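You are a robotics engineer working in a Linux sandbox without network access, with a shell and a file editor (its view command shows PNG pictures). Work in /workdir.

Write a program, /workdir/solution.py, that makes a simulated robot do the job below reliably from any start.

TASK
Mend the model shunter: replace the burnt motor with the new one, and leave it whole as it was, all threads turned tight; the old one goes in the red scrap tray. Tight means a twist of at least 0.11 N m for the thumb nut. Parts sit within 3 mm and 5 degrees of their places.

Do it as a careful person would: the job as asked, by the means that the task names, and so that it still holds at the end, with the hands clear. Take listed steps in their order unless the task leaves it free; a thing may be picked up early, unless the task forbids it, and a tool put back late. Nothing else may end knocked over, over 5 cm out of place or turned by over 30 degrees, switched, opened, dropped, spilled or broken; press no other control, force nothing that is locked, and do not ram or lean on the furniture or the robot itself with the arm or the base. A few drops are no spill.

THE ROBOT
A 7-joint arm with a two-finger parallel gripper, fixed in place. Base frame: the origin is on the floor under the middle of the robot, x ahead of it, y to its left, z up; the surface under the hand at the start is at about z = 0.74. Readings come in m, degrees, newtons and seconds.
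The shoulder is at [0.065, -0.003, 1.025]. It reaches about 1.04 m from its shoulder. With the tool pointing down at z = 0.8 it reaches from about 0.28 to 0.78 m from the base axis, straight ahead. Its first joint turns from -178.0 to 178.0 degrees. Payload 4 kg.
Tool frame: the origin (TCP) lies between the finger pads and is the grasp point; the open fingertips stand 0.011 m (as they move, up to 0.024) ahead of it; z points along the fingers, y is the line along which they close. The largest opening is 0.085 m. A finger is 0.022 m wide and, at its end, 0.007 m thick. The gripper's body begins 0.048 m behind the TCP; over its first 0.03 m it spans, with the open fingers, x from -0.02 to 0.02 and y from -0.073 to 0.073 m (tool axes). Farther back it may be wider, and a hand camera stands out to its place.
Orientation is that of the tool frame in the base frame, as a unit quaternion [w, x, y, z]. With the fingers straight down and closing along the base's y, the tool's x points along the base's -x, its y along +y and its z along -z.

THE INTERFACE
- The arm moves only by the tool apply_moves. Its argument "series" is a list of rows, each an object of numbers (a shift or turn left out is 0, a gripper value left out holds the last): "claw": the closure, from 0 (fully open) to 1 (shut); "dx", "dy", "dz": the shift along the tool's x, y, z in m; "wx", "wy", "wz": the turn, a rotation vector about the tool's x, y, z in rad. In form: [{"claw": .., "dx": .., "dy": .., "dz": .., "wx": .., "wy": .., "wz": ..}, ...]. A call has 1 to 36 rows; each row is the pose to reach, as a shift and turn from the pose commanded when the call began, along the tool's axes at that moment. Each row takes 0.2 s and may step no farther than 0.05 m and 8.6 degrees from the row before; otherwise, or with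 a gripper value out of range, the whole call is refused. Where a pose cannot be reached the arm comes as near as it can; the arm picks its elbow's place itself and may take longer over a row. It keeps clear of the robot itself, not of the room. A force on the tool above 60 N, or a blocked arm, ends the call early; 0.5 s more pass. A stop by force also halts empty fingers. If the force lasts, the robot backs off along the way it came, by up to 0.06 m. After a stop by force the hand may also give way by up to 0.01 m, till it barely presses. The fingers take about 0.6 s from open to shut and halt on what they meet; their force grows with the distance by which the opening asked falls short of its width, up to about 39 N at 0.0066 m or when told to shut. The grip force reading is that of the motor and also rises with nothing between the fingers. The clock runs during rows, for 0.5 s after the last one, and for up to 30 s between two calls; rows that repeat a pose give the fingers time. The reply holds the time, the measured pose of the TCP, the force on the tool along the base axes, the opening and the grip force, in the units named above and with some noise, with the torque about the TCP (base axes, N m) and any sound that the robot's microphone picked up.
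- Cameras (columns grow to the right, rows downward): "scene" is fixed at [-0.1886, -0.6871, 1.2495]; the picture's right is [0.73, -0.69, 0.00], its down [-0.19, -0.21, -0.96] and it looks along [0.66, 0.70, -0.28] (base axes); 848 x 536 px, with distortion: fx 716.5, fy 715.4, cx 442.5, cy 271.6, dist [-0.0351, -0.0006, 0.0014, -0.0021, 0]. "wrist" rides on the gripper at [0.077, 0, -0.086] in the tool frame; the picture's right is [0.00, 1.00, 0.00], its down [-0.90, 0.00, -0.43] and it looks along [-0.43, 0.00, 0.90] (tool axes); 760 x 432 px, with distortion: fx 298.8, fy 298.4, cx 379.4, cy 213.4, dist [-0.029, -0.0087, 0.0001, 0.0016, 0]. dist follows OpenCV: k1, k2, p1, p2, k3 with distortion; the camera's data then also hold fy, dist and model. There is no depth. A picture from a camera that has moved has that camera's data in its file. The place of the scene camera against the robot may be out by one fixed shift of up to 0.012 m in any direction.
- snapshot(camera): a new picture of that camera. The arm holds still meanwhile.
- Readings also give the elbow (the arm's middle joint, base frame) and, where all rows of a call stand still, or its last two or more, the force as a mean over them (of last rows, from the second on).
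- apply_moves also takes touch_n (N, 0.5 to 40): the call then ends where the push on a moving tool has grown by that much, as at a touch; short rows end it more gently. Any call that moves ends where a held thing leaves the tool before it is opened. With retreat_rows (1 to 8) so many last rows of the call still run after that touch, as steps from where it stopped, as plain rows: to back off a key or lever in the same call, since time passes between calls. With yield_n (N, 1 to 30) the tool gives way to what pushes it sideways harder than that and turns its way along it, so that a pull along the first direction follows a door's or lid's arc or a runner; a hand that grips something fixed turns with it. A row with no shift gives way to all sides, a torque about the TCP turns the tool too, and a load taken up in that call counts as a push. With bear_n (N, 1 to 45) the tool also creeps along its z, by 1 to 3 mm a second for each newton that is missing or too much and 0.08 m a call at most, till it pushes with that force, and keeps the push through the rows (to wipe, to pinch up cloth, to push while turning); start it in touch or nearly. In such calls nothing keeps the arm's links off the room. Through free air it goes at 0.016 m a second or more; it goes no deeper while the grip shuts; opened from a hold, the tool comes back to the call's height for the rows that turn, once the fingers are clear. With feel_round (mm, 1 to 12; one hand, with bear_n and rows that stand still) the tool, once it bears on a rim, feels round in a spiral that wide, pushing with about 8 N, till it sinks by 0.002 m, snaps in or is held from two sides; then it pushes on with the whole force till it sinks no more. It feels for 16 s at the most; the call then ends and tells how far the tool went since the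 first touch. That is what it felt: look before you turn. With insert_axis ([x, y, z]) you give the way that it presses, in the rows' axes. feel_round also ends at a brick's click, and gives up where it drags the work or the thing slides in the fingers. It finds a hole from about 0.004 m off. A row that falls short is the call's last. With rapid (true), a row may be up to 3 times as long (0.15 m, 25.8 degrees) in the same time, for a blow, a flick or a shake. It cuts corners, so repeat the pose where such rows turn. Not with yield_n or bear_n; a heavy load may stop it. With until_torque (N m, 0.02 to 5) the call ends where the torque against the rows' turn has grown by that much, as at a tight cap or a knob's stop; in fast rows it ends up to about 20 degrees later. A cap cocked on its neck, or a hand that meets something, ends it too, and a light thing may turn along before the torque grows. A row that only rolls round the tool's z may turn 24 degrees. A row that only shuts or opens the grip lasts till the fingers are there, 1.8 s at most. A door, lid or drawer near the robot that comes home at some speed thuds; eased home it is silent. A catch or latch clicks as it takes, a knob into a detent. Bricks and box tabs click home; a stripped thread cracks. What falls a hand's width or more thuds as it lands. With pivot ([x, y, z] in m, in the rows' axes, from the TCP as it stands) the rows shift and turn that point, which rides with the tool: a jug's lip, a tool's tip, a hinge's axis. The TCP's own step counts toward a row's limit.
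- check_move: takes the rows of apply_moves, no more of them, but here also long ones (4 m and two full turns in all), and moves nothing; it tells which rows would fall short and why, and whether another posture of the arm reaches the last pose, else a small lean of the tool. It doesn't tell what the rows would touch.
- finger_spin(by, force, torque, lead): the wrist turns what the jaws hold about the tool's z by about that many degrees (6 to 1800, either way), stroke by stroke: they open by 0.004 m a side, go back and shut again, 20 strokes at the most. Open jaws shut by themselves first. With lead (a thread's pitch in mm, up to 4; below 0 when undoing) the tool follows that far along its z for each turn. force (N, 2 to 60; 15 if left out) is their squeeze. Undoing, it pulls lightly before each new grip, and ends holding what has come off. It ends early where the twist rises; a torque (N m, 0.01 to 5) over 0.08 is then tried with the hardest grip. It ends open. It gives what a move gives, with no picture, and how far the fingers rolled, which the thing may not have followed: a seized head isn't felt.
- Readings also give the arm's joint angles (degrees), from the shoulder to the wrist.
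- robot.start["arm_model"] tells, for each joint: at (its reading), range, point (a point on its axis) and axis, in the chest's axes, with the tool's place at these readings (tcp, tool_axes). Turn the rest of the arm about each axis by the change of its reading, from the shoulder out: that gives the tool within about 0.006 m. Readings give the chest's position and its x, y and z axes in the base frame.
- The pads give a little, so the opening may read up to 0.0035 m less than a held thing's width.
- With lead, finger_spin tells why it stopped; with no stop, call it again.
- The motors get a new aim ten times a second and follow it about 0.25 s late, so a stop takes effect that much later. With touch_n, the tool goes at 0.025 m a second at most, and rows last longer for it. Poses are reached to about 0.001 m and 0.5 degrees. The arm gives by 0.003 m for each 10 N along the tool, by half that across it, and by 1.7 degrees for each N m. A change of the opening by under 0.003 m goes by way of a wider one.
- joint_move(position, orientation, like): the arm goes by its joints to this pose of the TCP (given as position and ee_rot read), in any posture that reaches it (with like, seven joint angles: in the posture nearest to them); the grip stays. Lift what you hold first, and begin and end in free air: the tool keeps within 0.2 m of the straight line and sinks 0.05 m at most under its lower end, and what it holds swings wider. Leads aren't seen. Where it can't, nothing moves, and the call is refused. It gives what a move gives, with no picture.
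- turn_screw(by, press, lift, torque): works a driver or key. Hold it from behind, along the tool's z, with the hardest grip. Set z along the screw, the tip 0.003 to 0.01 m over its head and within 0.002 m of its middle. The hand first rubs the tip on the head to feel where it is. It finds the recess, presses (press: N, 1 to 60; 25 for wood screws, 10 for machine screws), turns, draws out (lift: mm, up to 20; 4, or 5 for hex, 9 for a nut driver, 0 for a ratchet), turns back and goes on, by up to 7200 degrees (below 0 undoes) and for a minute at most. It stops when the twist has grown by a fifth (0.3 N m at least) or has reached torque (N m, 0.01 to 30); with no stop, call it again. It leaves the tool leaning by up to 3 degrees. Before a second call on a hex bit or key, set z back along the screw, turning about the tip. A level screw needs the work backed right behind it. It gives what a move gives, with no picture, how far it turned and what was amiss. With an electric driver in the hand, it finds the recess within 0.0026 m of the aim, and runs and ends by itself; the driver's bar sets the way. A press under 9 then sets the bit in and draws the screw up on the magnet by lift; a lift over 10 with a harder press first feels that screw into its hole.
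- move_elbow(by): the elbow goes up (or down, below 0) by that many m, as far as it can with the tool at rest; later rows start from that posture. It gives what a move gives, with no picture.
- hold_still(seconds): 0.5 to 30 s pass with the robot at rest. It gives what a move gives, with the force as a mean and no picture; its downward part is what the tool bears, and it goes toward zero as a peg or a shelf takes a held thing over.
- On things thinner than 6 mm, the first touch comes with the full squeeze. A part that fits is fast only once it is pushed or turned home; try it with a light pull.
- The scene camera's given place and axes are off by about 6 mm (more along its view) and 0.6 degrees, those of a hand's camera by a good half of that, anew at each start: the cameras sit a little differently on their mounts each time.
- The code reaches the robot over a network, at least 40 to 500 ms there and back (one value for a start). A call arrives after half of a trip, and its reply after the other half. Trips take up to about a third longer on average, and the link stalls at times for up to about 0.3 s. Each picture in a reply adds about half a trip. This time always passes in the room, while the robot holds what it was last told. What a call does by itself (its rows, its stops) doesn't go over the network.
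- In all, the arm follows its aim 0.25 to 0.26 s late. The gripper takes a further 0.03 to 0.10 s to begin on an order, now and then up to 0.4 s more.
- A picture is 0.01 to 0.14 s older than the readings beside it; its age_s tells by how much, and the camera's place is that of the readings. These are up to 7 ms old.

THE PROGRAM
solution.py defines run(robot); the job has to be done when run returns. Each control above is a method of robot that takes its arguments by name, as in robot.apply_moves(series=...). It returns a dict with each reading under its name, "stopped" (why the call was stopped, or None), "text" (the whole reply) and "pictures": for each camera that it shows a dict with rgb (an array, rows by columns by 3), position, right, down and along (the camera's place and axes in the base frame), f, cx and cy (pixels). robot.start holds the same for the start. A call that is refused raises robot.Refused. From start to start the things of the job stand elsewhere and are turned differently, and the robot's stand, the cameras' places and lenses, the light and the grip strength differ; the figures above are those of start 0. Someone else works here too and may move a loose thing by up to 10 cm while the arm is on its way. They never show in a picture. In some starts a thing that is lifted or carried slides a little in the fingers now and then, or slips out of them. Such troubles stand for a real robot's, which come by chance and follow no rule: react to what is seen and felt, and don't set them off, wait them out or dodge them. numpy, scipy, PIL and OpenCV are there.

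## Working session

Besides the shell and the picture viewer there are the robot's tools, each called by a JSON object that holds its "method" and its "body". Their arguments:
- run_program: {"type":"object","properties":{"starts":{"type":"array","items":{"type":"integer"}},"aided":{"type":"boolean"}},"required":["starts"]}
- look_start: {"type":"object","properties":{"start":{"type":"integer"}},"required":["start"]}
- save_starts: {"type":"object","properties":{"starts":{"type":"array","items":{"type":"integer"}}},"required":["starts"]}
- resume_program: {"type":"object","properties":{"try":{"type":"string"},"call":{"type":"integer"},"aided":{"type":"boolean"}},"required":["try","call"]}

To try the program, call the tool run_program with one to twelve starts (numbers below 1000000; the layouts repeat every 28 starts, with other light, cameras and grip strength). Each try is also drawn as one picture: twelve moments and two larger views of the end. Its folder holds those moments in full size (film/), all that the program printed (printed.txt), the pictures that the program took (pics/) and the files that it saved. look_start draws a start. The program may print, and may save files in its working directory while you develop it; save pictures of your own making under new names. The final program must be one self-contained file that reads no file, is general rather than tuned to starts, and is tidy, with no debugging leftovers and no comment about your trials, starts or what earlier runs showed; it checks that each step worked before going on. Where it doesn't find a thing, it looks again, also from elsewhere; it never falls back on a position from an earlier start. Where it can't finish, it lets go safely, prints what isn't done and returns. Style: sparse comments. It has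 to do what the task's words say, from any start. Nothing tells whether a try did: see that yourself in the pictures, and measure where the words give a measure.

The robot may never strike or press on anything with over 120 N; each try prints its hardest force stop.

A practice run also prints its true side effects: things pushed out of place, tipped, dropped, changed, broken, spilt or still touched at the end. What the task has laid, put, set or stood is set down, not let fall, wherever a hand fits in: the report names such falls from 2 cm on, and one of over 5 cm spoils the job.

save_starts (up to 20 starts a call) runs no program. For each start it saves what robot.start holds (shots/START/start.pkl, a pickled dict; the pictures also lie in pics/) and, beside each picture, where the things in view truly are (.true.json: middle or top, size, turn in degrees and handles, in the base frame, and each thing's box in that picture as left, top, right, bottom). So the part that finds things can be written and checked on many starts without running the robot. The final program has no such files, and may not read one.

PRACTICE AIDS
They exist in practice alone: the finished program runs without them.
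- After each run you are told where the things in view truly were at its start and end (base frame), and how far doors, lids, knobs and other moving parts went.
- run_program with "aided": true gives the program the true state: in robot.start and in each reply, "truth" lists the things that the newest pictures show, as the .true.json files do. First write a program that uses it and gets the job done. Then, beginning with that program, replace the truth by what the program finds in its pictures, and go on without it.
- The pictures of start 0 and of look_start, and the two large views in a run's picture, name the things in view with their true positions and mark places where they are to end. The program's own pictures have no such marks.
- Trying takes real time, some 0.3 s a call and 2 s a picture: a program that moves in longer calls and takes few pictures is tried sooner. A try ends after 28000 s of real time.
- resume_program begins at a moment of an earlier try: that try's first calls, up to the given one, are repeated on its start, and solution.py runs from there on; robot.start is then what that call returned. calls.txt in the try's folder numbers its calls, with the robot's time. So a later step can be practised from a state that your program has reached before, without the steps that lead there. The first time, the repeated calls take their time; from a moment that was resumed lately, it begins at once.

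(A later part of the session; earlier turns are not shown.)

```bash
cd /workdir/dev; cat q3_view.py
```

```text
# ---------------------------------------------------------------- seeing

def ramp(x, zero_at, one_at):
    return np.clip((x - zero_at) / (one_at - zero_at), 0, 1)


def camera_pose(picture):
    axes = np.column_stack([picture[k] for k in ('right', 'down', 'along')])
    return pose(picture['position'], Rotation.from_matrix(axes).as_matrix())


class View:
    """A picture of the hand's camera."""

    def __init__(self, picture, tool, mount, width):
        self.rgb = picture['rgb'].astype(np.float32)
        self.tool, self.camera = tool, tool @ mount
        self.focal = vec(picture['f'], picture.get('fy', picture['f']))
        self.centre = vec(picture['cx'], picture['cy'])
        self.dist = np.array(picture.get('dist', np.zeros(5)), float)
        self.size = np.array(self.rgb.shape[1::-1])
        self.hand = hand_shape(round(width / MM))

    @property
    def eye(self):
        return self.camera[:3, 3]

    def project(self, points, camera=None):
        local = apply(inverse(self.camera if camera is None else camera), points)
        x, y = np.clip(local[:, :2] / np.maximum(local[:, 2:], 1e-3), -1.6, 1.6).T
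        k1, k2, p1, p2, k3 = self.dist
        r2 = x * x + y * y
        gain = 1 + r2 * (k1 + r2 * (k2 + r2 * k3))
        return np.column_stack([x * gain + 2 * p1 * x * y + p2 * (r2 + 2 * x * x),
                                y * gain + p1 * (r2 + 2 * y * y) + 2 * p2 * x * y]) * self.focal + self.centre

    def colours(self, pixels):
        grid = pixels.astype(np.float32).reshape(len(pixels), -1, 2)
        return cv2.remap(self.rgb, grid, None, cv2.INTER_CUBIC, borderMode=cv2.BORDER_REPLICATE).reshape(*pixels.shape[:-1], 3)

    def tints(self):
        """A map for each tint, judged against the table: 1 where it shows, -1 where not, 0 behind the hand."""
        table = np.median(self.rgb[:self.size[1] // 2:4, ::4].reshape(-1, 3), axis=0)
        even = (cv2.GaussianBlur(self.rgb, (0, 0), 0.6) + 3) / (table + 3)
        warm, cold, light = np.log(even[..., 0] / even[..., 1]), np.log(even[..., 2] / even[..., 1]), even.mean(2)
        maps = dict(
            blue=ramp(cold - warm, 0.15, 0.45),
            green=ramp(warm, -0.05, -0.15) * ramp(cold, 0.06, -0.02),
            brass=ramp(cold, -0.3, -0.55) * ramp(warm, 0.85, 0.65) * ramp(warm, -0.05, 0.05),
            red=ramp(warm, 0.5, 0.8),
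            wood=ramp(warm - cold, 0.17, 0.3) * ramp(warm - cold, 1.1, 0.9),
            dark=ramp(light, 0.65, 0.45),
            plain=ramp(np.hypot(warm, cold), 0.3, 0.18) * ramp(light, 0.4, 0.55),
            edge=ramp(cv2.morphologyEx(np.log(even + 0.1), cv2.MORPH_GRADIENT, np.ones((5, 5))).max(2), 0.05, 0.14))
        pixels = np.mgrid[2:self.size[1]:4, 2:self.size[0]:4][::-1].transpose(1, 2, 0)
        rays = cv2.undistortPoints((pixels.reshape(-1, 1, 2) - self.centre) / self.focal, np.eye(3), self.dist)
        far = apply(self.camera, 0.5 * np.insert(rays.reshape(-1, 2), 2, 1, axis=1))
        clear = ~self.hand.hides(self.tool, far, self.eye).reshape(pixels.shape[:2])
        clear = cv2.resize(clear.astype(np.float32), tuple(map(int, self.size)), interpolation=cv2.INTER_NEAREST)
        clear[[0, -1]] = clear[:, [0, -1]] = 0
        return np.array([(2 * maps[name] - 1) * clear for name in TINTS], np.float32)

    def tint(self, which, points):
        pixels = np.clip(self.project(points.reshape(-1, 3)).round().astype(int), 0, self.size - 1)
        return self.tints[which, pixels[:, 1].reshape(points.shape[:-1]), pixels[:, 0].reshape(points.shape[:-1])]

    def likeness(self, thing, R, origins, blinds=()):
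        """For one attitude and many places: the tally of the thing's spots, and the most that it could be."""
        facings = thing.facings @ R.T
        ids = np.flatnonzero((unit(facings)[..., 2] > -0.9).all(1))
        points = origins[:, None] + thing.spots[ids] @ R.T
        to_eye = unit(self.eye - points).transpose(1, 0, 2)
        weights = thing.weights[ids] * ((to_eye @ facings[ids].transpose(0, 2, 1)).min(2) > 0.15).T
        shown = self.tint(thing.tints[ids], points)
        for other, place in blinds:
            shown[0, other.hides(place, points[0], self.eye)] = 0
        return np.array([(shown * weights).sum(1), (np.abs(weights) * np.where(shown == 0, 0.2, 1)).sum(1) + 1])

    def outline(self, shape, T, blinds=()):
        """Visible edge samples: their numbers, pixels, normals and lengths in the picture."""
        ids = shape.outline(T, self.eye)
        pixels = self.project(apply(T, shape.points[ids]))
        ids = ids[((pixels > 3) & (pixels < self.size - 4)).all(1)]
        for other, place in [(self.hand, self.tool), *blinds]:
            ids = ids[~other.hides(place, apply(T, shape.points[ids]), self.eye)]
        pixels = self.project(apply(T, shape.points[ids]))
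        along = self.project(apply(T, shape.points[ids] + shape.steps[ids])) - pixels
        return ids, pixels, unit(along)[:, ::-1] * [1, -1], np.linalg.norm(along, axis=1)

    def edges_near(self, pixels, normals, reach):
        """The offset along each normal to the likeliest edge, and its strength from 0 to 1."""
        if not len(pixels):
            return np.zeros(0), np.zeros(0)
        offsets = np.arange(-reach - 1.5, reach + 1.6, 0.5)
        line = pixels[:, None] + offsets[:, None] * normals[:, None]
        side = (normals[:, ::-1] * [1, -1])[:, None]
        strip = (self.colours(line - side) + self.colours(line) + self.colours(line + side)) / 3
        slope = np.linalg.norm(strip[:, 4:] - strip[:, :-4], axis=2)
        level = strip[:, 2:-2].mean(2)
        a, b, c = slope[:, :-2], slope[:, 1:-1], slope[:, 2:]
        offsets = offsets[3:-3]
        strength = b * b / (b * b + (7 + 0.12 * level[:, 1:-1]) ** 2) * ((b >= a) & (b > c))
        best = (strength * b ** 0.3 * np.exp(-(offsets / reach) ** 2)).argmax(1)
        pick = np.arange(len(best)), best
        shift = 0.25 * (c - a)[pick] / np.maximum((2 * b - a - c)[pick], 1e-3)
        return offsets[best] + np.clip(shift, -0.25, 0.25), strength[pick]

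    def support(self, shape, T, blinds=()):
        """For each of the shape's axes: how much of the outline along it lies on edges, and how much there is."""
        ids, pixels, normals, lengths = self.outline(shape, T, blinds)
        offset, strength = self.edges_near(pixels, normals, 2)
        weights = lengths * (unit(shape.steps[ids]) ** 2).T
        return np.array([weights @ (strength * np.exp(-(offset / 1.5) ** 2)) + 2.5, weights.sum(1) + 5])


def likeness(thing, R, origins, views, blinds=()):
    return np.divide(*sum(view.likeness(thing, R, origins, blinds) for view in views))


def candidates(thing, axis, cells, views):
    """The likeliest poses of the thing lying with this axis up on any of these points, with their scores."""
    rest = thing.lying(pose(), axis, 0)
    keys = np.flatnonzero((unit(thing.facings)[:, 0] @ axis > 0.9) & (thing.weights > 0))[:10]
    cells = cells + Z * apply(rest, thing.spots[keys[0]])
    cells = cells[np.max([view.tint(thing.tints[keys[0]], cells) for view in views], axis=0) > 0]
    period = thing.period if axis[2] > 0 else max(thing.period, 180)
    found = [np.zeros((0, 5))]
    for yaw in np.arange(0, max(period, 1), min(10, 0.8 / thing.size.max())):
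        R = turn('z', yaw) @ rest[:3, :3]
        origins = cells - R @ thing.spots[keys[0]]
        shown = np.max([view.tint(thing.tints[keys], origins[:, None] + thing.spots[keys] @ R.T) for view in views], axis=0)
        origins = origins[shown @ thing.weights[keys] > 0.3 * thing.weights[keys].sum()]
        score = likeness(thing, R, origins, views)
        found.append(np.column_stack([score, np.full(len(score), yaw), origins])[score > 0.15])
    found, best = np.vstack(found), []
    while len(found) and len(best) < 6:
        first = found[found[:, 0].argmax()]
        turned = wrap(found[:, 1] - first[1], period or 360)
        near = (np.linalg.norm(found[:, 2:] - first[2:], axis=1) < 7 * thing.grain) & (np.abs(turned) < 25)
        top = near & (found[:, 0] > first[0] - 0.04)
        best.append((pose(found[top, 2:].mean(0), turn('z', first[1] + turned[top].mean()) @ rest[:3, :3]), first[0]))
        found = found[~near]
    return best


def solve(layout, slack, reaches):
    """The numbers x that lay outlines on the pictures' edges; slack is their expected spread.

    layout(x) lists (view, camera pose, shape, shape pose, other shapes in the way).
    """
    slack = np.asarray(slack, float)
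    x = np.zeros(len(slack))
    free = np.flatnonzero(slack > 0)
    for reach in reaches:
        moved = [layout(x + 1e-3 * np.eye(len(x))[k]) for k in free]
        rows = []
        for i, (view, camera, shape, T, blinds) in enumerate(layout(x)):
            view.camera = camera
            ids, pixels, normals, lengths = view.outline(shape, T, blinds)
            offset, strength = view.edges_near(pixels, normals, reach)
            slopes = [((view.project(apply(m[i][3], m[i][2].points[ids]), m[i][1]) - pixels) * normals).sum(1) / 1e-3 for m in moved]
            rows.append(np.column_stack([offset, strength * np.minimum(lengths / 6, 1), *slopes]))
        rows = np.vstack(rows)
        offset, weight, J = rows[:, 0], rows[:, 1], rows[:, 2:]
        step = np.zeros(len(free))
        for scale in np.geomspace(reach, max(0.6, reach / 4), 6):
            w = weight / (1 + ((offset - J @ step) / scale) ** 2) ** 2
            step = np.linalg.solve(J.T @ (J * w[:, None]) + np.diag(slack[free] ** -2.0),
                                   J.T @ (w * offset) - x[free] * slack[free] ** -2.0)
        x[free] += step
    return x


def fit(thing, T, views, slack, reaches, blinds=()):
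    """The pose near T that the edges show; slack holds two shifts and a rise (mm), two tilts and a turn (degrees)."""
    def layout(x):
        moved = nudged(T, x, thing.shape.middle)
        return [(view, view.camera, thing.shape, moved, blinds) for view in views]
    order = ([2, 1, 0], [0, 2, 1], [0, 1, 2])[np.abs(top_axis(T)).argmax()]
    slack = np.reshape(slack, (2, 3))[:, order].ravel() * [1, 1, 1, 1, 1, thing.period > 0]
    return nudged(T, solve(layout, slack, reaches), thing.shape.middle)


def match(thing, T, views, blinds=()):
    """How well outline (lengthwise and crosswise alike) and tints agree with the pictures, each up to 1."""
    edges = np.divide(*sum(view.support(thing.shape, T, blinds) for view in views))
    return edges[top_axis(T) == 0].mean(), likeness(thing, T[:3, :3], T[None, :3, 3], views, blinds)[0]
```

```bash
cd /workdir/dev; cat q4_arm.py; cat dbg.py; cat lab.py ed.py
```

```text
# ---------------------------------------------------------------- the arm

ROW = ('dx', 'dy', 'dz', 'wx', 'wy', 'wz')
STILL = np.zeros(6)


def hand_down(x, y, z, towards, lean=0):
    """The hand pointing down with its camera on the side of this heading; a lean above 0 raises the camera."""
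    return pose((x, y, z), turn('z', towards) @ np.diag([1.0, -1.0, -1.0]) @ turn('y', lean))


def slant(tool):
    return 180 - tilt(tool)


class Arm:
    def __init__(self, robot):
        self.robot, self.clicked = robot, False
        self.note(robot.start)
        self.aim, self.doubt = self.tool, 1.0
        model = robot.start['arm_model']
        points = np.array(model['point']) + robot.start['chest position']
        self.shoulder = vec(*points[0, :2], points[1, 2])
        self.reach = np.linalg.norm(points[3] - points[1]) + np.linalg.norm(points[5] - points[3]) - 0.016
        self.hand = np.linalg.norm(np.subtract(model['tcp'], model['point'][5]))

    def note(self, reply):
        w, x, y, z = reply['ee_rot']
        self.tool = pose(reply['position'], Rotation.from_quat([x, y, z, w]).as_matrix())
        self.width, self.joints = reply['grip_width'], reply['joint angles']
        self.force, self.stopped = vec(*reply.get('mean force', reply['force'])), reply.get('stopped')
        self.clicked |= any(sound in str(reply.get('heard')) for sound in ('snap', 'click'))

    def bearing(self, T):
        return math.degrees(math.atan2(*(T[:3, 3] - self.shoulder)[1::-1]))

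    def twist(self, T):
        """About what the last joint reads at this pose."""
        return wrap(heading(T) - self.bearing(T))

    def reachable(self, T, least=0):
        """The pose, leaning outwards about the fingertips as far as the arm's length demands."""
        axis = turn('z', self.bearing(T)) @ vec(0, -1, 0)
        for lean in range(least, 50):
            leaning = nudged(T, [0, 0, 0, *(T[:3, :3].T @ axis * lean)], vec(0, 0, 0.02))
            if np.linalg.norm(apply(leaning, (0, 0, -self.hand)) - self.shoulder) <= self.reach:
                return leaning
        raise Trouble('a place is out of reach')

    def call(self, steps, width=None, **options):
        """Runs steps from the commanded pose; tells whether something stopped the arm."""
        rows = [dict(zip(ROW, [*(MM * step[:3]).tolist(), *np.radians(step[3:]).tolist()])) for step in steps]
        if width is not None:
            rows = [dict(row, claw=1 - float(width) / OPEN) for row in rows]
        self.note(self.robot.apply_moves(series=rows, **options))
        self.track(steps[-1], 'yield_n' in options or 'bear_n' in options)
        return bool(self.stopped)

    def track(self, step, pliant):
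        """Keeps up an estimate of the commanded pose, about which the measured one scatters."""
        planned = nudged(self.aim, step)
        distance, angle = apart(planned, self.tool)
        if self.stopped or pliant or distance > 3 * MM or angle > 1.5:
            self.aim, self.doubt = self.tool, 0.1 if self.stopped else 1.0
        elif step.any():
            self.doubt += 0.05 + (np.linalg.norm(step[:3]) / 120) ** 2
            self.doubt /= self.doubt + 1
            self.aim = nudged(planned, self.doubt * step_between(planned, self.tool))

    def follow(self, poses, width=None, **options):
        while poses:
            steps = [step_between(self.aim, T) for T in poses[:36]]
            steps = list(itertools.takewhile(lambda step: np.linalg.norm(step[3:]) < 170, steps))
            if self.call(steps, width, **options):
                return True
            poses = poses[len(steps):]
            if poses and apart(self.aim, poses[0])[0] > 0.049:
                raise Trouble('the arm fell short')
        return False

    def leg(self, A, B, stride, eased=True):
        spin = self.twist(B) - self.twist(A) + wrap(self.bearing(B) - self.bearing(A))
        if abs(wrap(spin)) < 3:
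            spin = wrap(spin)
        rest = rotvec((turn('z', spin) @ A[:3, :3]).T @ B[:3, :3])
        count = max(apart(A, B)[0] / stride, (abs(spin) + np.linalg.norm(rest)) / 7.5)
        shares = np.linspace(0, 1, 1 + max(1, math.ceil(count * (math.pi / 2 if eased else 1) - 0.2)))[1:]
        if eased:
            shares = (1 - np.cos(math.pi * shares)) / 2
        return [pose(A[:3, 3] + s * (B - A)[:3, 3], turn('z', s * spin) @ A[:3, :3] @ from_rotvec(s * rest)) for s in shares]

    def go(self, *stops, width=None):
        poses = [self.aim]
        for T in stops:
            if apart(poses[-1], T)[0] > 2.5 * MM or T is stops[-1]:
                poses += self.leg(poses[-1], T, 0.036) + [T]
        self.glide(poses[1:-1], width)

    def glide(self, poses, width=None):
        if self.follow(poses, width):
            raise Trouble(f'the arm was stopped: {self.stopped}')
        if apart(self.tool, poses[-1])[0] > 0.012:
            raise Trouble('the arm fell short')

    def settle(self, T):
        for _ in range(3):
            if apart(self.tool, T)[0] > 0.8 * MM:
                self.go(T)

    def feel(self, T, force, stride=2 * MM, **options):
        """Moves gently towards the pose; tells whether it met something on the way."""
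        return self.follow(self.leg(self.aim, T, stride, eased=False), touch_n=force, **options)

    def roll(self, degrees, rise=0.0, pace=12, **options):
        """Turns the hand about its axis, anticlockwise as seen from above; gives the turn made."""
        before = heading(self.tool)
        shares = np.linspace(0, 1, 1 + max(1, math.ceil(abs(degrees) / pace)))[1:]
        self.call([s * vec(0, 0, -rise / MM, 0, 0, -degrees) for s in shares], **options)
        return degrees / 2 + wrap(heading(self.tool) - before - degrees / 2)

    def grip(self, width):
        self.call([STILL], width)

    def press(self, force):
        self.call([STILL] * 10, bear_n=force, yield_n=1.5)

    def rest(self):
        self.note(self.robot.hold_still(seconds=0.5))

    def straighten(self, T):
        """Goes to the pose by the joints, ending with the elbow up."""
        x, y, z, w = Rotation.from_matrix(T[:3, :3]).as_quat().tolist()
        like = [self.bearing(T), 35, 0, 75, 0, 70, self.twist(T)]
        try:
            self.note(self.robot.joint_move(position=T[:3, 3].tolist(), orientation=[w, x, y, z], like=like))
        except self.robot.Refused:
            return
        self.aim, self.doubt = self.tool, 1.0

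    @property
    def upright(self):
        return abs(self.joints[2]) < 20 and abs(self.joints[6] - self.twist(self.tool)) < 40


# ---- development logging only
import pickle as _pk, sys as _sys, time as _tm
np.set_printoptions(precision=2, suppress=True, linewidth=200)
_N={SHUNTER:'shunter chassis',CRADLE:'service cradle',CHASSIS:'shunter chassis',TRAY:'scrap tray',CAB:'shunter cab',BONNET:'long bonnet',NUT:'thumb nut',WEIGHT:'ballast weight',BOARD:'circuit board',OLD_MOTOR:'burnt motor',NEW_MOTOR:'new motor'}
_LIMIT=2400
_log=open('log.txt','w',buffering=1); _S=dict(n=0,t=0,truth={},calls=0,brief=[])
def _p(*a): print(f"{_S['t']:6.1f} #{_S['calls']}",*a,file=_log)
def _b(*a): _p('**',*a); _S['brief'].append(f"{_S['t']:.0f} "+' '.join(map(str,a)))
def _who(): 
    f=_sys._getframe(2); o=[]
    while f and len(o)<3:
        n=f.f_code.co_name
        if not n.startswith(('_','<')) and n not in('call','follow','note','track'): o.append(n)
        f=f.f_back
    return '<'.join(o)
_note=Arm.note
def _n(self,r):
    _note(self,r); _S['tq']=r.get('ft_torque'); _S['t']=r['time']; _S['calls']+=1
    extra=[x[:110] for x in r['text'].split('\n') if not x.startswith('stopped') and x.split(':')[0] not in ("stopped","joints allow a turn about the tool's z of",'time','position','ee_rot','force','mean force','ft_torque','grip_width','gripper_force','joint angles','elbow','chest position','chest axes','truth')] if _S['calls']>1 else []
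    _p(_who(),np.round(self.tool[:3,3]*1000,1).tolist(),f'h{heading(self.tool):.1f} t{180-tilt(self.tool):.1f}','F',self.force.tolist(),'T',r.get('ft_torque'),f"w{self.width*1000:.1f} g{r['gripper_force']} j3={self.joints[2]:.0f} j7={self.joints[6]:.0f}",(self.stopped or '')[:70],*extra)
    if _S['t']>_LIMIT: raise SystemExit('dev time limit')
    h=r.get('heard')
    if h and 'thud' in str(h): _b('heard',h)
Arm.note=_n
def _true(thing):
    t=_S['truth'].get(_N[thing])
    if t is None: return None
    if 'centre' not in t or 'foot_top_z' not in t: return None
    R=turn('z',t['yaw']+90); c=np.array(t['centre'])-R@(thing.shape.middle*[1,1,0])
    return pose([c[0],c[1],TABLE if thing in (CHASSIS,SHUNTER) else t['foot_top_z'][0]],R),t['tilt']
def _d(thing,T):
    s=f"{thing.name} {np.round(T[:3,3]*1000,1).tolist()} h{heading(T):.1f} t{tilt(T):.1f}"; tr=_true(thing)
    if tr: s+=f" ERR {np.round((T-tr[0])[:3,3]*1000,1).tolist()} {wrap(heading(T)-heading(tr[0]),thing.period or 1e-9):.1f} truetilt {tr[1]}"
    return s
class _Rob:
    def __init__(s,r): s._r=r
    def __getattr__(s,k): return getattr(s._r,k)
    def snapshot(s,**k):
        g=s._r.snapshot(**k); _S['calls']+=1; _S['pic']=g; _S['truth']={t['name']:t for t in g.get('truth',[])}; return g
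_look=Job.look
def _l(self):
    v=_look(self); _S['n']+=1; v.n=_S['n']; p=dict(_S['pic']['pictures']['wrist']); p['rgb']=cv2.imencode('.png',p['rgb'],[cv2.IMWRITE_PNG_COMPRESSION,1])[1]
    _pk.dump(dict(pic=p,tool=v.tool,mount=self.mount,width=self.arm.width,truth=_S['truth'],at={t.name:T for t,T in self.at.items()},held=self.held and self.held.name,grip=self.grip,who=_who()),open(f"v{v.n:03d}.pkl",'wb'))
    _p('LOOK',v.n,_who()); return v
Job.look=_l
_match=match
def match(thing,T,views,blinds=()):
    r=_match(thing,T,views,blinds); w=_who()
    if 'check_hold' not in w and ('search' not in w or r[0]+r[1]/2>0.75): _p('   match',w,[getattr(v,'n',0) for v in views],_d(thing,T),np.array(r))
    return r
def _wrap(name,after=None):
    f=getattr(Job,name)
    def _w(self,*a,**k):
        _p('>>',name,*[getattr(x,'name',x) for x in a if isinstance(x,(Thing,str))])
        try: r=f(self,*a,**k)
        except Trouble as e:
            if not getattr(e,'told',0): e.told=1; _b('TROUBLE in',name,e)
            raise
        if after: after(self,r,*a)
        return r
    setattr(Job,name,_w)
_wrap('inspect',lambda s,r,t:_p('SEEN',s.place(t),_d(t,s.at[t]),'|',_d(CHASSIS,s.at[CHASSIS]),'| off seat',(inverse(s.seat(t))@s.at[t])[:3,3]/MM))
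_wrap('hunt',lambda s,r,t,*a:(_b if CHASSIS in s.at and NEW_MOTOR in s.at else _p)('HUNTED',_d(t,r)))
_wrap('calibrate',lambda s,r:(_p if r else _b)('CAL',r,s.mount[:3,3]/MM,rotvec(s.mount[:3,:3]),_d(CHASSIS,s.at[CHASSIS])))
_wrap('tighten',lambda s,r,h:_b('TIGHTEN',r,round(h/MM,2),_S['tq']))
_wrap('choose_grasp',lambda s,r,t,*a:_p('GRASP',t.name,'up',np.round(r.up,2),'cost',round(r.cost,2),'w',round(r.width*1000,1),r.tool[:3,3]/MM))
_wrap('check_hold',lambda s,r,t,v:_p('HOLD',r,s.grip[:3,3]/MM,rotvec(s.grip[:3,:3]@hand_down(0,0,0,90)[:3,:3]),_d(s.held,v.tool@s.grip)))
for _k in 'take install insert park scrap unscrew screw_down recover bring get_ready reach_for draw_out set_down lay_flat find_tray inspect_shunter'.split(): _wrap(_k)
_run=run
def run(robot):
    t=_tm.time()
    try: _run(_Rob(robot))
    finally: print('\n'.join(x[:150] for x in _S['brief'][:16])); print('time',_S['t'],'real',round(_tm.time()-t),'looks',_S['n'])
import pickle, glob, os, sys, time, json
D='/workdir/dev/'
for f in ('p0_head.py','q1_geom.py','q2_models.py','q3_view.py'): exec(open(D+f).read())
np.set_printoptions(precision=2, suppress=True, linewidth=170)
NAMES={CRADLE:'service cradle',CHASSIS:'shunter chassis',TRAY:'scrap tray',CAB:'shunter cab',BONNET:'long bonnet',NUT:'thumb nut',WEIGHT:'ballast weight',BOARD:'circuit board',OLD_MOTOR:'burnt motor',NEW_MOTOR:'new motor'}
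def tool_of(d): q=d['ee_rot']; return pose(d['position'], Rotation.from_quat(q[1:]+q[:1]).as_matrix())
def load11(run,name,M=None):
    d=pickle.load(open(f'/workdir/runs/{run}/snap_{name}.pkl','rb')); p=d['pictures']['wrist']; tool=tool_of(d)
    v=View(p,tool,inverse(tool)@camera_pose(p)@(np.eye(4) if M is None else M),d['grip_width']); v.truth={t['name']:t for t in d.get('truth',[])}; v.name=name
    return v
def true_pose(v,thing):
    t=v.truth.get(NAMES[thing])
    if t is None: return None
    R=turn('z',t['yaw']+90); m=thing.shape.middle*[1,1,0]; c=np.array(t['centre'])-R@m
    return pose([c[0],c[1],TABLE if thing is CHASSIS else t['foot_top_z'][0]],R)
def draw(v, items, sc=3, crop=None, pad=12):
    im=cv2.resize(v.rgb[:,:,::-1].clip(0,255).astype(np.uint8),None,fx=sc,fy=sc,interpolation=cv2.INTER_CUBIC)
    allp=[]
    for k,(s,T) in enumerate(items):
        ids,px,n,L=v.outline(s,T,[o for j,o in enumerate(items) if j!=k]); allp.append(px)
        for p in px: cv2.circle(im,tuple(int(round(c*16)) for c in (p+0.5)*sc-0.5),12,[(0,255,0),(255,0,255),(0,255,255),(255,255,0)][k%4],-1,cv2.LINE_AA,4)
    if crop is None:
        p=np.vstack(allp); crop=[*np.maximum(p.min(0)-pad,0).astype(int),*(p.max(0)+pad).astype(int)]
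    return im[int(crop[1]*sc):int(crop[3]*sc),int(crop[0]*sc):int(crop[2]*sc)][::-1,::-1]
def sheet(ims,name='a',width=1500):
    rows=[];cur=[];w=0
    for im in ims:
        if cur and w+im.shape[1]>width: rows.append(cur);cur=[];w=0
        cur.append(im);w+=im.shape[1]
    rows.append(cur)
    H=sum(max(i.shape[0] for i in r) for r in rows); W=max(sum(i.shape[1] for i in r) for r in rows)
    out=np.zeros((H,W,3),np.uint8);y=0
    for r in rows:
        x=0
        for i in r: out[y:y+i.shape[0],x:x+i.shape[1]]=i;x+=i.shape[1]
        y+=max(i.shape[0] for i in r)
    cv2.imwrite(f'/workdir/v/{name}.png',out)
THINGS={t.name:t for t in [*NAMES,SHUNTER]}
def load(run,n):
    d=pickle.load(open(f'/workdir/runs/{run}/v{n:03d}.pkl','rb')); p=dict(d['pic']); p['rgb']=cv2.imdecode(p['rgb'],cv2.IMREAD_UNCHANGED)
    v=View(p,d['tool'],d['mount'],d['width']); v.truth=d['truth']; v.n=n; v.who=d['who']; v.at={THINGS[k]:T for k,T in d['at'].items()}; v.held=THINGS.get(d['held']); v.grip=d['grip']; v.run=run
    return v
def log(run): return open(f'/workdir/runs/{run}/log.txt').read().split('\n')
def blinds(v,thing): return [(o.shape,T) for o,T in v.at.items() if o is not thing]
for f in ('q4_arm.py','q5_job.py'): exec(open(D+f).read())
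_st=pickle.load(open(sorted(glob.glob('/workdir/shots/*/start.pkl'))[0],'rb'))
class _R: start=_st
def job_of(v):
    j=Job(_R); j.at=dict(v.at); j.mount=inverse(v.tool)@v.camera; j.arm.tool=j.arm.aim=v.tool; return j
def err(v,th,T):
    t=v.truth.get(NAMES.get(th,'shunter chassis'))
    if T is None: return 'NONE'
    s=f'up {top_axis(T).astype(int).tolist()} tilt {tilt(T):.0f} h {heading(T):.0f}'
    if t: s+=f" err {np.round((apply(T,th.shape.middle)-t.get('centre',t.get('top')))/MM,1).tolist()} truetilt {t.get('tilt')} trueyaw {t['yaw']+90}"
    return s
def sub(f,a,b):
    s=open(f).read(); assert s.count(a)==1,(f,a[:60],s.count(a)); open(f,'w').write(s.replace(a,b))
def between(f,a,b,new):
    s=open(f).read(); assert s.count(a)==1,(a,s.count(a)); i=s.index(a); j=s.index(b,i+1); open(f,'w').write(s[:i]+new+s[j:])
J='q5_job.py'
```

```bash
cd /workdir/dev; sed -n 1,360p q5_job.py
```

```text
# ---------------------------------------------------------------- the job

FLAT = (4, 4, 0, 0, 0, 5)
FREE = (4, 4, 5, 6, 2, 8)
ASKEW = (5, 5, 6, 12, 12, 10)
UNTRUED = (4, 4, 3, 0.5, 0.5, 5)
SNUG = (1, 1, 0, 0, 0, 0.5)
HELD = (0.7, 0.7, 3, 0, 0, 0)
SWIVELLED = (2, 2, 3, 10, 3, 1)
SURVEY = [(0.55, y, 1.02, 90) for y in (0.0, 0.22, -0.22, 0.44, -0.44)] + [(0.45, y, 1.08, 100 * y) for y in (0.0, 0.3, -0.3)]
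SURE = 0.15
THREAD = 6 * MM
PITCH = 1 * MM
TIGHT = 0.18
TURNING_LEAN = -28
STEPS = ([(part, 'table') for part in (CAB, BONNET, NUT, WEIGHT, BOARD)] + [(OLD_MOTOR, 'tray')]
         + [(part, 'seat') for part in (NEW_MOTOR, BOARD, WEIGHT, NUT, BONNET, CAB)])

# In the part's own axes: the hand's pose, the way that is to point up when it is put aside, and a cost.
Grasp = collections.namedtuple('Grasp', 'tool width up cost')


def belief(thing, T, views, blinds):
    """Above 0 where the pictures bear out this pose."""
    edges, tints = match(thing, T, views, blinds)
    return edges + tints / 2 - 0.75 + 3 * min(0, edges - 0.3) + 3 * min(0, tints - 0.35)


def score(pair):
    return pair[1]


def facing_like(thing, T, model):
    """T turned by the thing's symmetry to head as nearly as it can like the model pose."""
    by = wrap(heading(model) - heading(T)) if tilt(T) < 45 else 0
    return T @ pose(R=turn('z', thing.period * round(by / thing.period) if thing.period else by))


def grasp_at(part, up, ahead, lean=0, along=0.0, turning=False):
    """A grasp from the side that is up, with the camera ahead; a turning one holds the end that is to come up."""
    axes = pose(R=np.column_stack([ahead, np.cross(up, ahead), up]))
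    corners = apply(inverse(axes), part.shape.corners)
    low, high = corners.min(0), corners.max(0)
    width = high[1] - low[1]
    tips = vec(along if up[2] else along + (low + high)[0] / 2, (low + high)[1] / 2,
               part.tips if up[2] > 0 else max(low[2] + MM, high[2] - 0.03))
    tips[2] += 0.011 * abs(math.sin(math.radians(lean)))
    cost = 0.6 * (ahead[1] == 0) + 0.1 * (ahead[1] < 0) + abs(lean) / 50 + 0.4 * (along != 0)
    if turning:
        tips[0] = max(low[0] + 0.011, high[0] - 0.014)
        cost = -2.5 if ahead[2] > 0 else -2
        up = unit(ahead - 0.36 * up) if part is BOARD else ahead
    return Grasp(axes @ hand_down(*tips, 0, lean) @ pose((0, 0, -tip_ahead(width))), width, up, cost)


def grasps(part, up, may_turn):
    """All ways to take a part that lies with this axis up."""
    for ahead in WAYS:
        across = np.abs(np.cross(up, ahead))
        if not across.any() or part.size @ across > (0.05 if part.shape is MOTOR else 0.07):
            continue
        for lean, along in itertools.product((0, 22, -22), (0, 0.28, -0.28)):
            yield grasp_at(part, up, ahead, lean, along * part.size @ np.abs(ahead))
        if may_turn and up[2] < 1 and (ahead[2] > 0 or ahead[1]):
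            yield grasp_at(part, up, ahead, TURNING_LEAN, turning=True)


def squared(grasp, tool, T):
    """The pose in the hand of a part that lay at T, once the pads have centred and squared it."""
    point = apply(grasp.tool, (0, 0, tip_ahead(grasp.width)))
    grip = aligned(inverse(tool) @ T, grasp.tool[:3, 1], Y, point)
    return shifted(grip, y=-apply(grip, point)[1])


class Job:
    def __init__(self, robot):
        self.robot, self.arm = robot, Arm(robot)
        self.mount = inverse(self.arm.tool) @ camera_pose(robot.start['pictures']['wrist'])
        self.at = {}
        self.held = self.grasp = self.grip = self.span = None
        self.surveys, self.fallen = [], set()
        self.misses, self.nut_tight, self.shunter_in_doubt = 0, True, False
        self.todo = list(STEPS)

    # ------------------------------------------------------------ looking

    def look(self):
        self.arm.rest()
        picture = self.robot.snapshot(camera='wrist')['pictures']['wrist']
        if self.holding():
            self.at[self.held] = self.arm.tool @ self.grip
        return View(picture, self.arm.tool, self.mount, self.arm.width)

    def look_twice(self, tool, spread=0.03):
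        """Two pictures, from either side of the pose."""
        stops = [self.arm.reachable(tool @ pose((side * spread / 1.5 - 0.01, side * spread, 0))) for side in (-1, 1)]
        views = []
        for stop in sorted(stops, key=lambda T: apart(T, self.arm.tool)[0]):
            self.travel(stop)
            views.append(self.look())
        return views

    def others(self, thing):
        return [(other, T) for other, T in self.at.items() if other is not thing]

    def carried(self, base, T):
        """The poses of all that the cradle or the chassis carries, were it to stand at T."""
        motion = T @ np.linalg.inv(self.at[base])
        return {thing: motion @ P for thing, P in self.others(self.held) if thing in (base, CHASSIS) or self.aboard(thing, P)}

    def blinds(self, thing, T=None):
        """What may hide the thing, standing at T."""
        moved = self.carried(CRADLE, T) if thing is CRADLE and T is not None else {}
        return [(other.shape, moved.get(other, P)) for other, P in self.others(thing)]

    def aboard(self, thing, T):
        middle = apply(T, thing.shape.middle)
        return thing.is_part and thing.bottom(T) > TABLE + 0.03 and over(CHASSIS.corners(self.at[CHASSIS]), middle, 0.01)

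    def seat(self, part):
        return self.at[CHASSIS] @ part.seat

    def refine(self, thing, T, views, reaches=(12, 8, 5, 3, 2)):
        """The pose near T that the pictures show, and the belief in it; it lies flat unless it is seen not to."""
        slack = ASKEW if thing in self.fallen else FREE if thing.is_part else UNTRUED if thing is SHUNTER else FLAT
        blinds = self.blinds(thing, T)
        T = fit(thing, T, views, slack, reaches, blinds)
        trust = belief(thing, T, views, blinds)
        level = thing.bottom(aligned(T, top_axis(T), Z, thing.shape.middle))
        flat = thing.lying(T, top_axis(T), TABLE if level < TABLE + 2.5 * MM else level)
        askew = apart(T, flat)[1]
        if not thing.is_part or askew > 12:
            return T, trust
        flat = fit(thing, flat, views, FLAT, (4, 3, 2), blinds)
        flat_trust = belief(thing, flat, views, blinds)
        return (flat, flat_trust) if flat_trust > trust - (0.15 if askew < 4 else 0.03) else (T, trust)

    def search(self, thing, views, around, radius):
        """The thing's likeliest pose near this point and the belief in it; a part may lie on others, any way up."""
        steps = np.arange(-radius, radius, thing.grain)
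        cells = np.stack(np.meshgrid(steps, steps, [0]), axis=-1).reshape(-1, 3)
        cells = cells[np.linalg.norm(cells, axis=1) < radius] + [*around[:2], TABLE]
        regions = [cells]
        if thing.is_part:
            high = over(CRADLE.corners(self.at[CRADLE]), cells)
            regions = [np.vstack([area + 0.013 * level * Z for level in levels])
                       for area, levels in ((cells[~high], range(2)), (cells[high], range(1, 8)))]
        last, found = self.at.get(thing, pose()), [(None, 0)]
        for axes in [[Z, *thing.falls]] if thing in self.fallen else [[Z], thing.falls]:
            for region in regions:
                guesses = sorted((guess for axis in axes for guess in candidates(thing, axis, region, views)), key=score, reverse=True)
                found += [self.refine(thing, facing_like(thing, T, last), views) for T, _ in guesses[:10]]
            best = max((pair for pair in found if score(pair) <= 0 or self.possible(thing, pair[0], views)), key=score)
            if score(best) > SURE:
                break
        return best

    def possible(self, thing, T, views):
        middle = apply(T, [thing.shape.middle])
        if not any((np.abs(view.project(middle) / view.size - 0.5) < 0.47).all() for view in views):
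            return False
        if not thing.is_part or apart(T, self.seat(thing))[0] < 0.012:
            return True
        core = np.vstack([middle, (middle + thing.corners(T)) / 2])
        highest = 0.11 if over(CRADLE.corners(self.at[CRADLE]), middle[0]) else 0.02
        return self.room(thing, core) > -2 * MM and -4 * MM < thing.bottom(T) - TABLE < highest

    def room(self, thing, points):
        """How far the points are from all other things."""
        return min(other.shape.distance(T, points) for other, T in self.others(thing))

    def hunt(self, thing, best=(None, 0)):
        """Looks for the thing from high up, starting where it was last."""
        last = self.at.get(thing, pose())
        for count, (x, y, z, towards) in enumerate(sorted(SURVEY, key=lambda s: (s[3] != 90, abs(s[1] - last[1, 3])))):
            if score(best) > (SURE if count < 3 else 0):
                break
            self.surveys.append(self.look_twice(hand_down(x, y, z, towards), 0.04))
            best = max(best, self.search(thing, self.surveys[-1], (x, y), 0.42), key=score)
        if best[0] is None:
            raise Trouble(f'the {thing.name} is not to be found')
        return best[0]

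    def find_tray(self, views):
        """Brings the tray's place up to date; tells whether it still stood about where it was."""
        last = self.at[TRAY]
        T, trust = self.refine(TRAY, last, views)
        self.at[TRAY] = T if trust > -0.05 else self.hunt(TRAY, self.search(TRAY, views, last[:3, 3], 0.14))
        return apart(last, self.at[TRAY])[0] < 0.02

    def follow_shunter(self, views):
        """Brings the shunter's place up to date; tells whether it still stood about where it was."""
        last = self.at[CRADLE]
        T, trust = self.refine(CRADLE, last, views, (8, 5, 3, 2))
        self.at.update(self.carried(CRADLE, T if trust > -0.05 else self.hunt(CRADLE)))
        if trust > -0.05:
            self.at.update(self.carried(CHASSIS, fit(CHASSIS, self.at[CHASSIS], views, SNUG, (4, 3, 2), self.blinds(CHASSIS))))
        return trust > -0.05 and apart(T, last)[0] < 4 * MM

    def inspect_shunter(self):
        if not any(self.follow_shunter(self.look_twice(self.viewpoint(CHASSIS))) for _ in range(3)):
            raise Trouble('the shunter is not seen clearly')

    def inspect(self, part):
        """Looks at the part from close by, and for it elsewhere if it has gone."""
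        for _ in range(6):
            views = self.look_twice(self.viewpoint(part))
            if self.aboard(part, self.at[part]) and not self.follow_shunter(views):
                continue
            if self.place(part) == 'tray':
                self.find_tray(views)
            last, blinds = self.at[part], self.blinds(part)
            guesses = [nudged(last, (0, along, 0, 0, 0, by), part.shape.middle) for along, by in ((0, 0), (-3, 0), (3, 0), (0, 180))]
            T, trust = max((self.refine(part, facing_like(part, guess, last), views) for guess in guesses), key=score)
            if self.place(part) == 'seat':
                home = fit(part, self.seat(part), views, SNUG, (3, 2), blinds)
                if belief(part, home, views, blinds) > max(0, trust - 0.08):
                    T = home
            if trust < 0 or part in self.fallen:
                found = self.search(part, views, apply(last, part.shape.middle), 0.14)
                T, trust = found if score(found) > trust + 0.03 else (T, trust)
            self.at[part] = T if trust > 0 else self.hunt(part)
            distance, angle = apart(self.at[part], last)
            if distance < 5 * MM and angle < 20 and trust > 0:
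                return
            self.misses *= distance < 0.015
        raise Trouble(f'the {part.name} is not seen clearly')

    def place(self, part):
        """Where the part was last seen to be."""
        T = self.at[part]
        distance, angle = apart(facing_like(part, T, self.seat(part)), self.seat(part))
        if distance < 2.2 * MM and angle < 3:
            return 'seat'
        if over(TRAY.corners(self.at[TRAY]), part.corners(T), -4 * MM).all():
            return 'tray'
        clear = gap(part.corners(T), CRADLE.corners(self.at[CRADLE])) > 0.01
        return 'table' if clear and tilt(T) < 1 else 'astray'

    def calibrate(self):
        """Finds the shunter, and from several sides of it how the camera sits on the hand."""
        self.at.clear()
        shunter = self.at[SHUNTER] = SHUNTER.lying(self.hunt(SHUNTER), Z, TABLE)
        views, middle = [], apply(shunter, (0, 0, 0.06))
        for twist, lean in ((90, 0), (90, -20), (145, -20), (0, 0), (-90, -20), (-90, 0)):
            self.travel(self.arm.reachable(hand_down(*middle, self.arm.bearing(shunter) + twist, lean) @ pose((-0.02, 0, -0.145))))
            views.append(self.look())

        def arrange(x):
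            chassis = nudged(shunter, x[6:12])
            return nudged(self.mount, x[:6]), {CRADLE: nudged(chassis, x[12:]), CHASSIS: chassis,
                                               CAB: chassis @ CAB.seat, BONNET: chassis @ BONNET.seat}

        def layout(x):
            mount, at = arrange(x)
            return [(view, view.tool @ mount, thing.shape, T, [(o.shape, P) for o, P in at.items() if o is not thing])
                    for view in views for thing, T in at.items()]

        slack = [4, 4, 4, 0.5, 0.5, 0.5, *FLAT, 0.5, 0.5, 0, 0, 0, 0.3]
        mount, self.at = arrange(solve(layout, slack, (16, 12, 8, 6, 4, 3, 2, 2)))
        for view in views:
            view.camera = view.tool @ mount
        if min(match(thing, self.at[thing], [view], self.blinds(thing))[0] for view in views for thing in (CRADLE, BONNET)) < 0.3:
            return False
        self.mount = mount
        for view in itertools.chain(*self.surveys):
            view.camera = view.tool @ mount
        self.at.update({part: self.seat(part) for part in (NUT, WEIGHT, BOARD, OLD_MOTOR)})
        return True

    # ------------------------------------------------------------ moving about

    def headroom(self, tool):
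        """How far the pose lies over the lowest safe one: over all things if the hand is empty, else over those near."""
        if not self.held:
            tops = [thing.corners(T)[:, 2].max() for thing, T in self.at.items()]
            return hand_points(tool, 0.02)[:, 2].min() - max(tops, default=TABLE + 0.14) - 0.012
        part = self.held
        load = apply(tool @ self.grip, part.shape.points)
        points = np.vstack([load, hand_points(tool, self.grasp.width)])
        room = load[:, 2].min() - TABLE - max(0.025, 0.8 * part.size[2])
        for thing, T in self.others(part):
            near = over(thing.corners(T), points, 0.02)
            room = min(room, points[near, 2].min(initial=np.inf) - thing.corners(T)[:, 2].max() - 0.012)
        return room

    def raised(self, tool):
        return self.arm.reachable(shifted(tool, z=max(0, -self.headroom(tool))))

    def travel(self, tool):
        """Goes to a pose in free air: up, across and down, but with a part no higher than need be."""
        arm = self.arm
        if self.held:
            level = min(arm.aim[2, 3], tool[2, 3])
            track = [shifted(T, z=level - T[2, 3]) for T in (arm.aim, tool)]
            track = [track[0], *arm.leg(*track, 0.02)]
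            lifts = np.array([arm.aim[2, 3] - level, *[-self.headroom(T) for T in track], tool[2, 3] - level]).clip(0)
            index = np.arange(len(lifts))
            lifts = (lifts - 0.025 * np.abs(index - index[:, None])).max(1)[1:-1]
            track = [arm.reachable(shifted(T, z=lift)) for T, lift in zip(track, lifts)]
            arm.glide(arm.leg(arm.aim, track[0], 0.03) + track + arm.leg(track[-1], tool, 0.03))
            return
        if arm.width < OPEN - 0.003 or not arm.upright:
            arm.go(self.raised(arm.tool))
        if not arm.upright:
            arm.go(arm.reachable(hand_down(*arm.tool[:2, 3], max(0.96, arm.tool[2, 3]), heading(arm.tool))))
            arm.straighten(arm.tool)
        arm.go(self.raised(arm.tool), self.raised(tool), tool, width=OPEN)

    def get_ready(self):
        """Brings the elbow up and the wrist round, high over the table."""
        self.arm.go(shifted(self.arm.tool, z=max(0, 1.08 - self.arm.tool[2, 3])), width=OPEN)
        for x, z in ((0.48, 1.08), (0.38, 1.13), (0.48, 1.08), (0.32, 1.2), (0.48, 1.08)):
            self.arm.straighten(hand_down(x, 0, z, 90))
            if self.arm.upright and abs(self.arm.twist(self.arm.tool) - 90) < 10:
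                return
        raise Trouble('the arm finds no working posture')

    def clearance(self, part, tool, width):
        """The room between the hand, opened round this width, and the other things."""
        return self.room(part, hand_points(tool, min(OPEN, width + 0.018)))

    def hand_at(self, grasp, T):
        """The hand's pose for this grasp of a part at T, kept off the table."""
        tool = self.arm.reachable(T @ grasp.tool)
        tips = apply(tool, box(0.011, grasp.width / 2 + 0.016, (0, tip_ahead(grasp.width))))
        return shifted(tool, z=max(0, TABLE + 0.7 * MM - tips[:, 2].min()))

    def choose_grasp(self, part, may_turn=False):
        """The best grasp of the part as it lies, or after misses one of the next best."""
        def cost(grasp):
            tool = self.hand_at(grasp, T)
            camera = apply(tool, (0.1, 0, -0.07))
            behind = (camera - self.at[CRADLE][:3, 3]) @ turn('z', 90 * round(self.arm.bearing(self.at[CRADLE]) / 90))[:, 0]
            return (grasp.cost + 5 * (abs(self.arm.twist(tool)) > 150 or camera[2] < TABLE + 0.025) + 3 * (behind > 0.14)
                    + 4 * (grasp.cost < 0 and apart(tool, T @ grasp.tool)[1] > 5) + 5 * ramp(self.clearance(part, tool, grasp.width), 0, -0.01))
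        T = self.at[part]
        if self.place(part) == 'seat':
            return grasp_at(part, Z, Y)
        return sorted(grasps(part, top_axis(T), may_turn), key=cost)[self.misses % 4]

    def tray_pose(self):
        """The hand over the tray, leaning outwards with the camera on the far side."""
        tray = self.at[TRAY]
        return self.arm.reachable(hand_down(*tray[:2, 3], TABLE + 0.036, self.arm.bearing(tray)) @ pose((-0.014, 0, 0)), 15)

    def hidden(self, part, tool):
        """The share of the part's outline that other things hide from the camera."""
        T, eye = self.at[part], apply(tool, self.mount[:3, 3])
        points = apply(T, part.shape.points[part.shape.outline(T, eye)])
        return np.any([shape.hides(P, points, eye) for shape, P in self.blinds(part)], axis=0).mean()

    def viewpoint(self, thing):
        """A pose to look at the thing from: turned as for taking it, unless other things hide it from there."""
        T = self.at[thing]
        if thing is CHASSIS:
            return self.raised(hand_down(*apply(T, (0, 0, 0.2)), heading(T) + 90))
        if thing is TRAY or self.place(thing) == 'tray':
```

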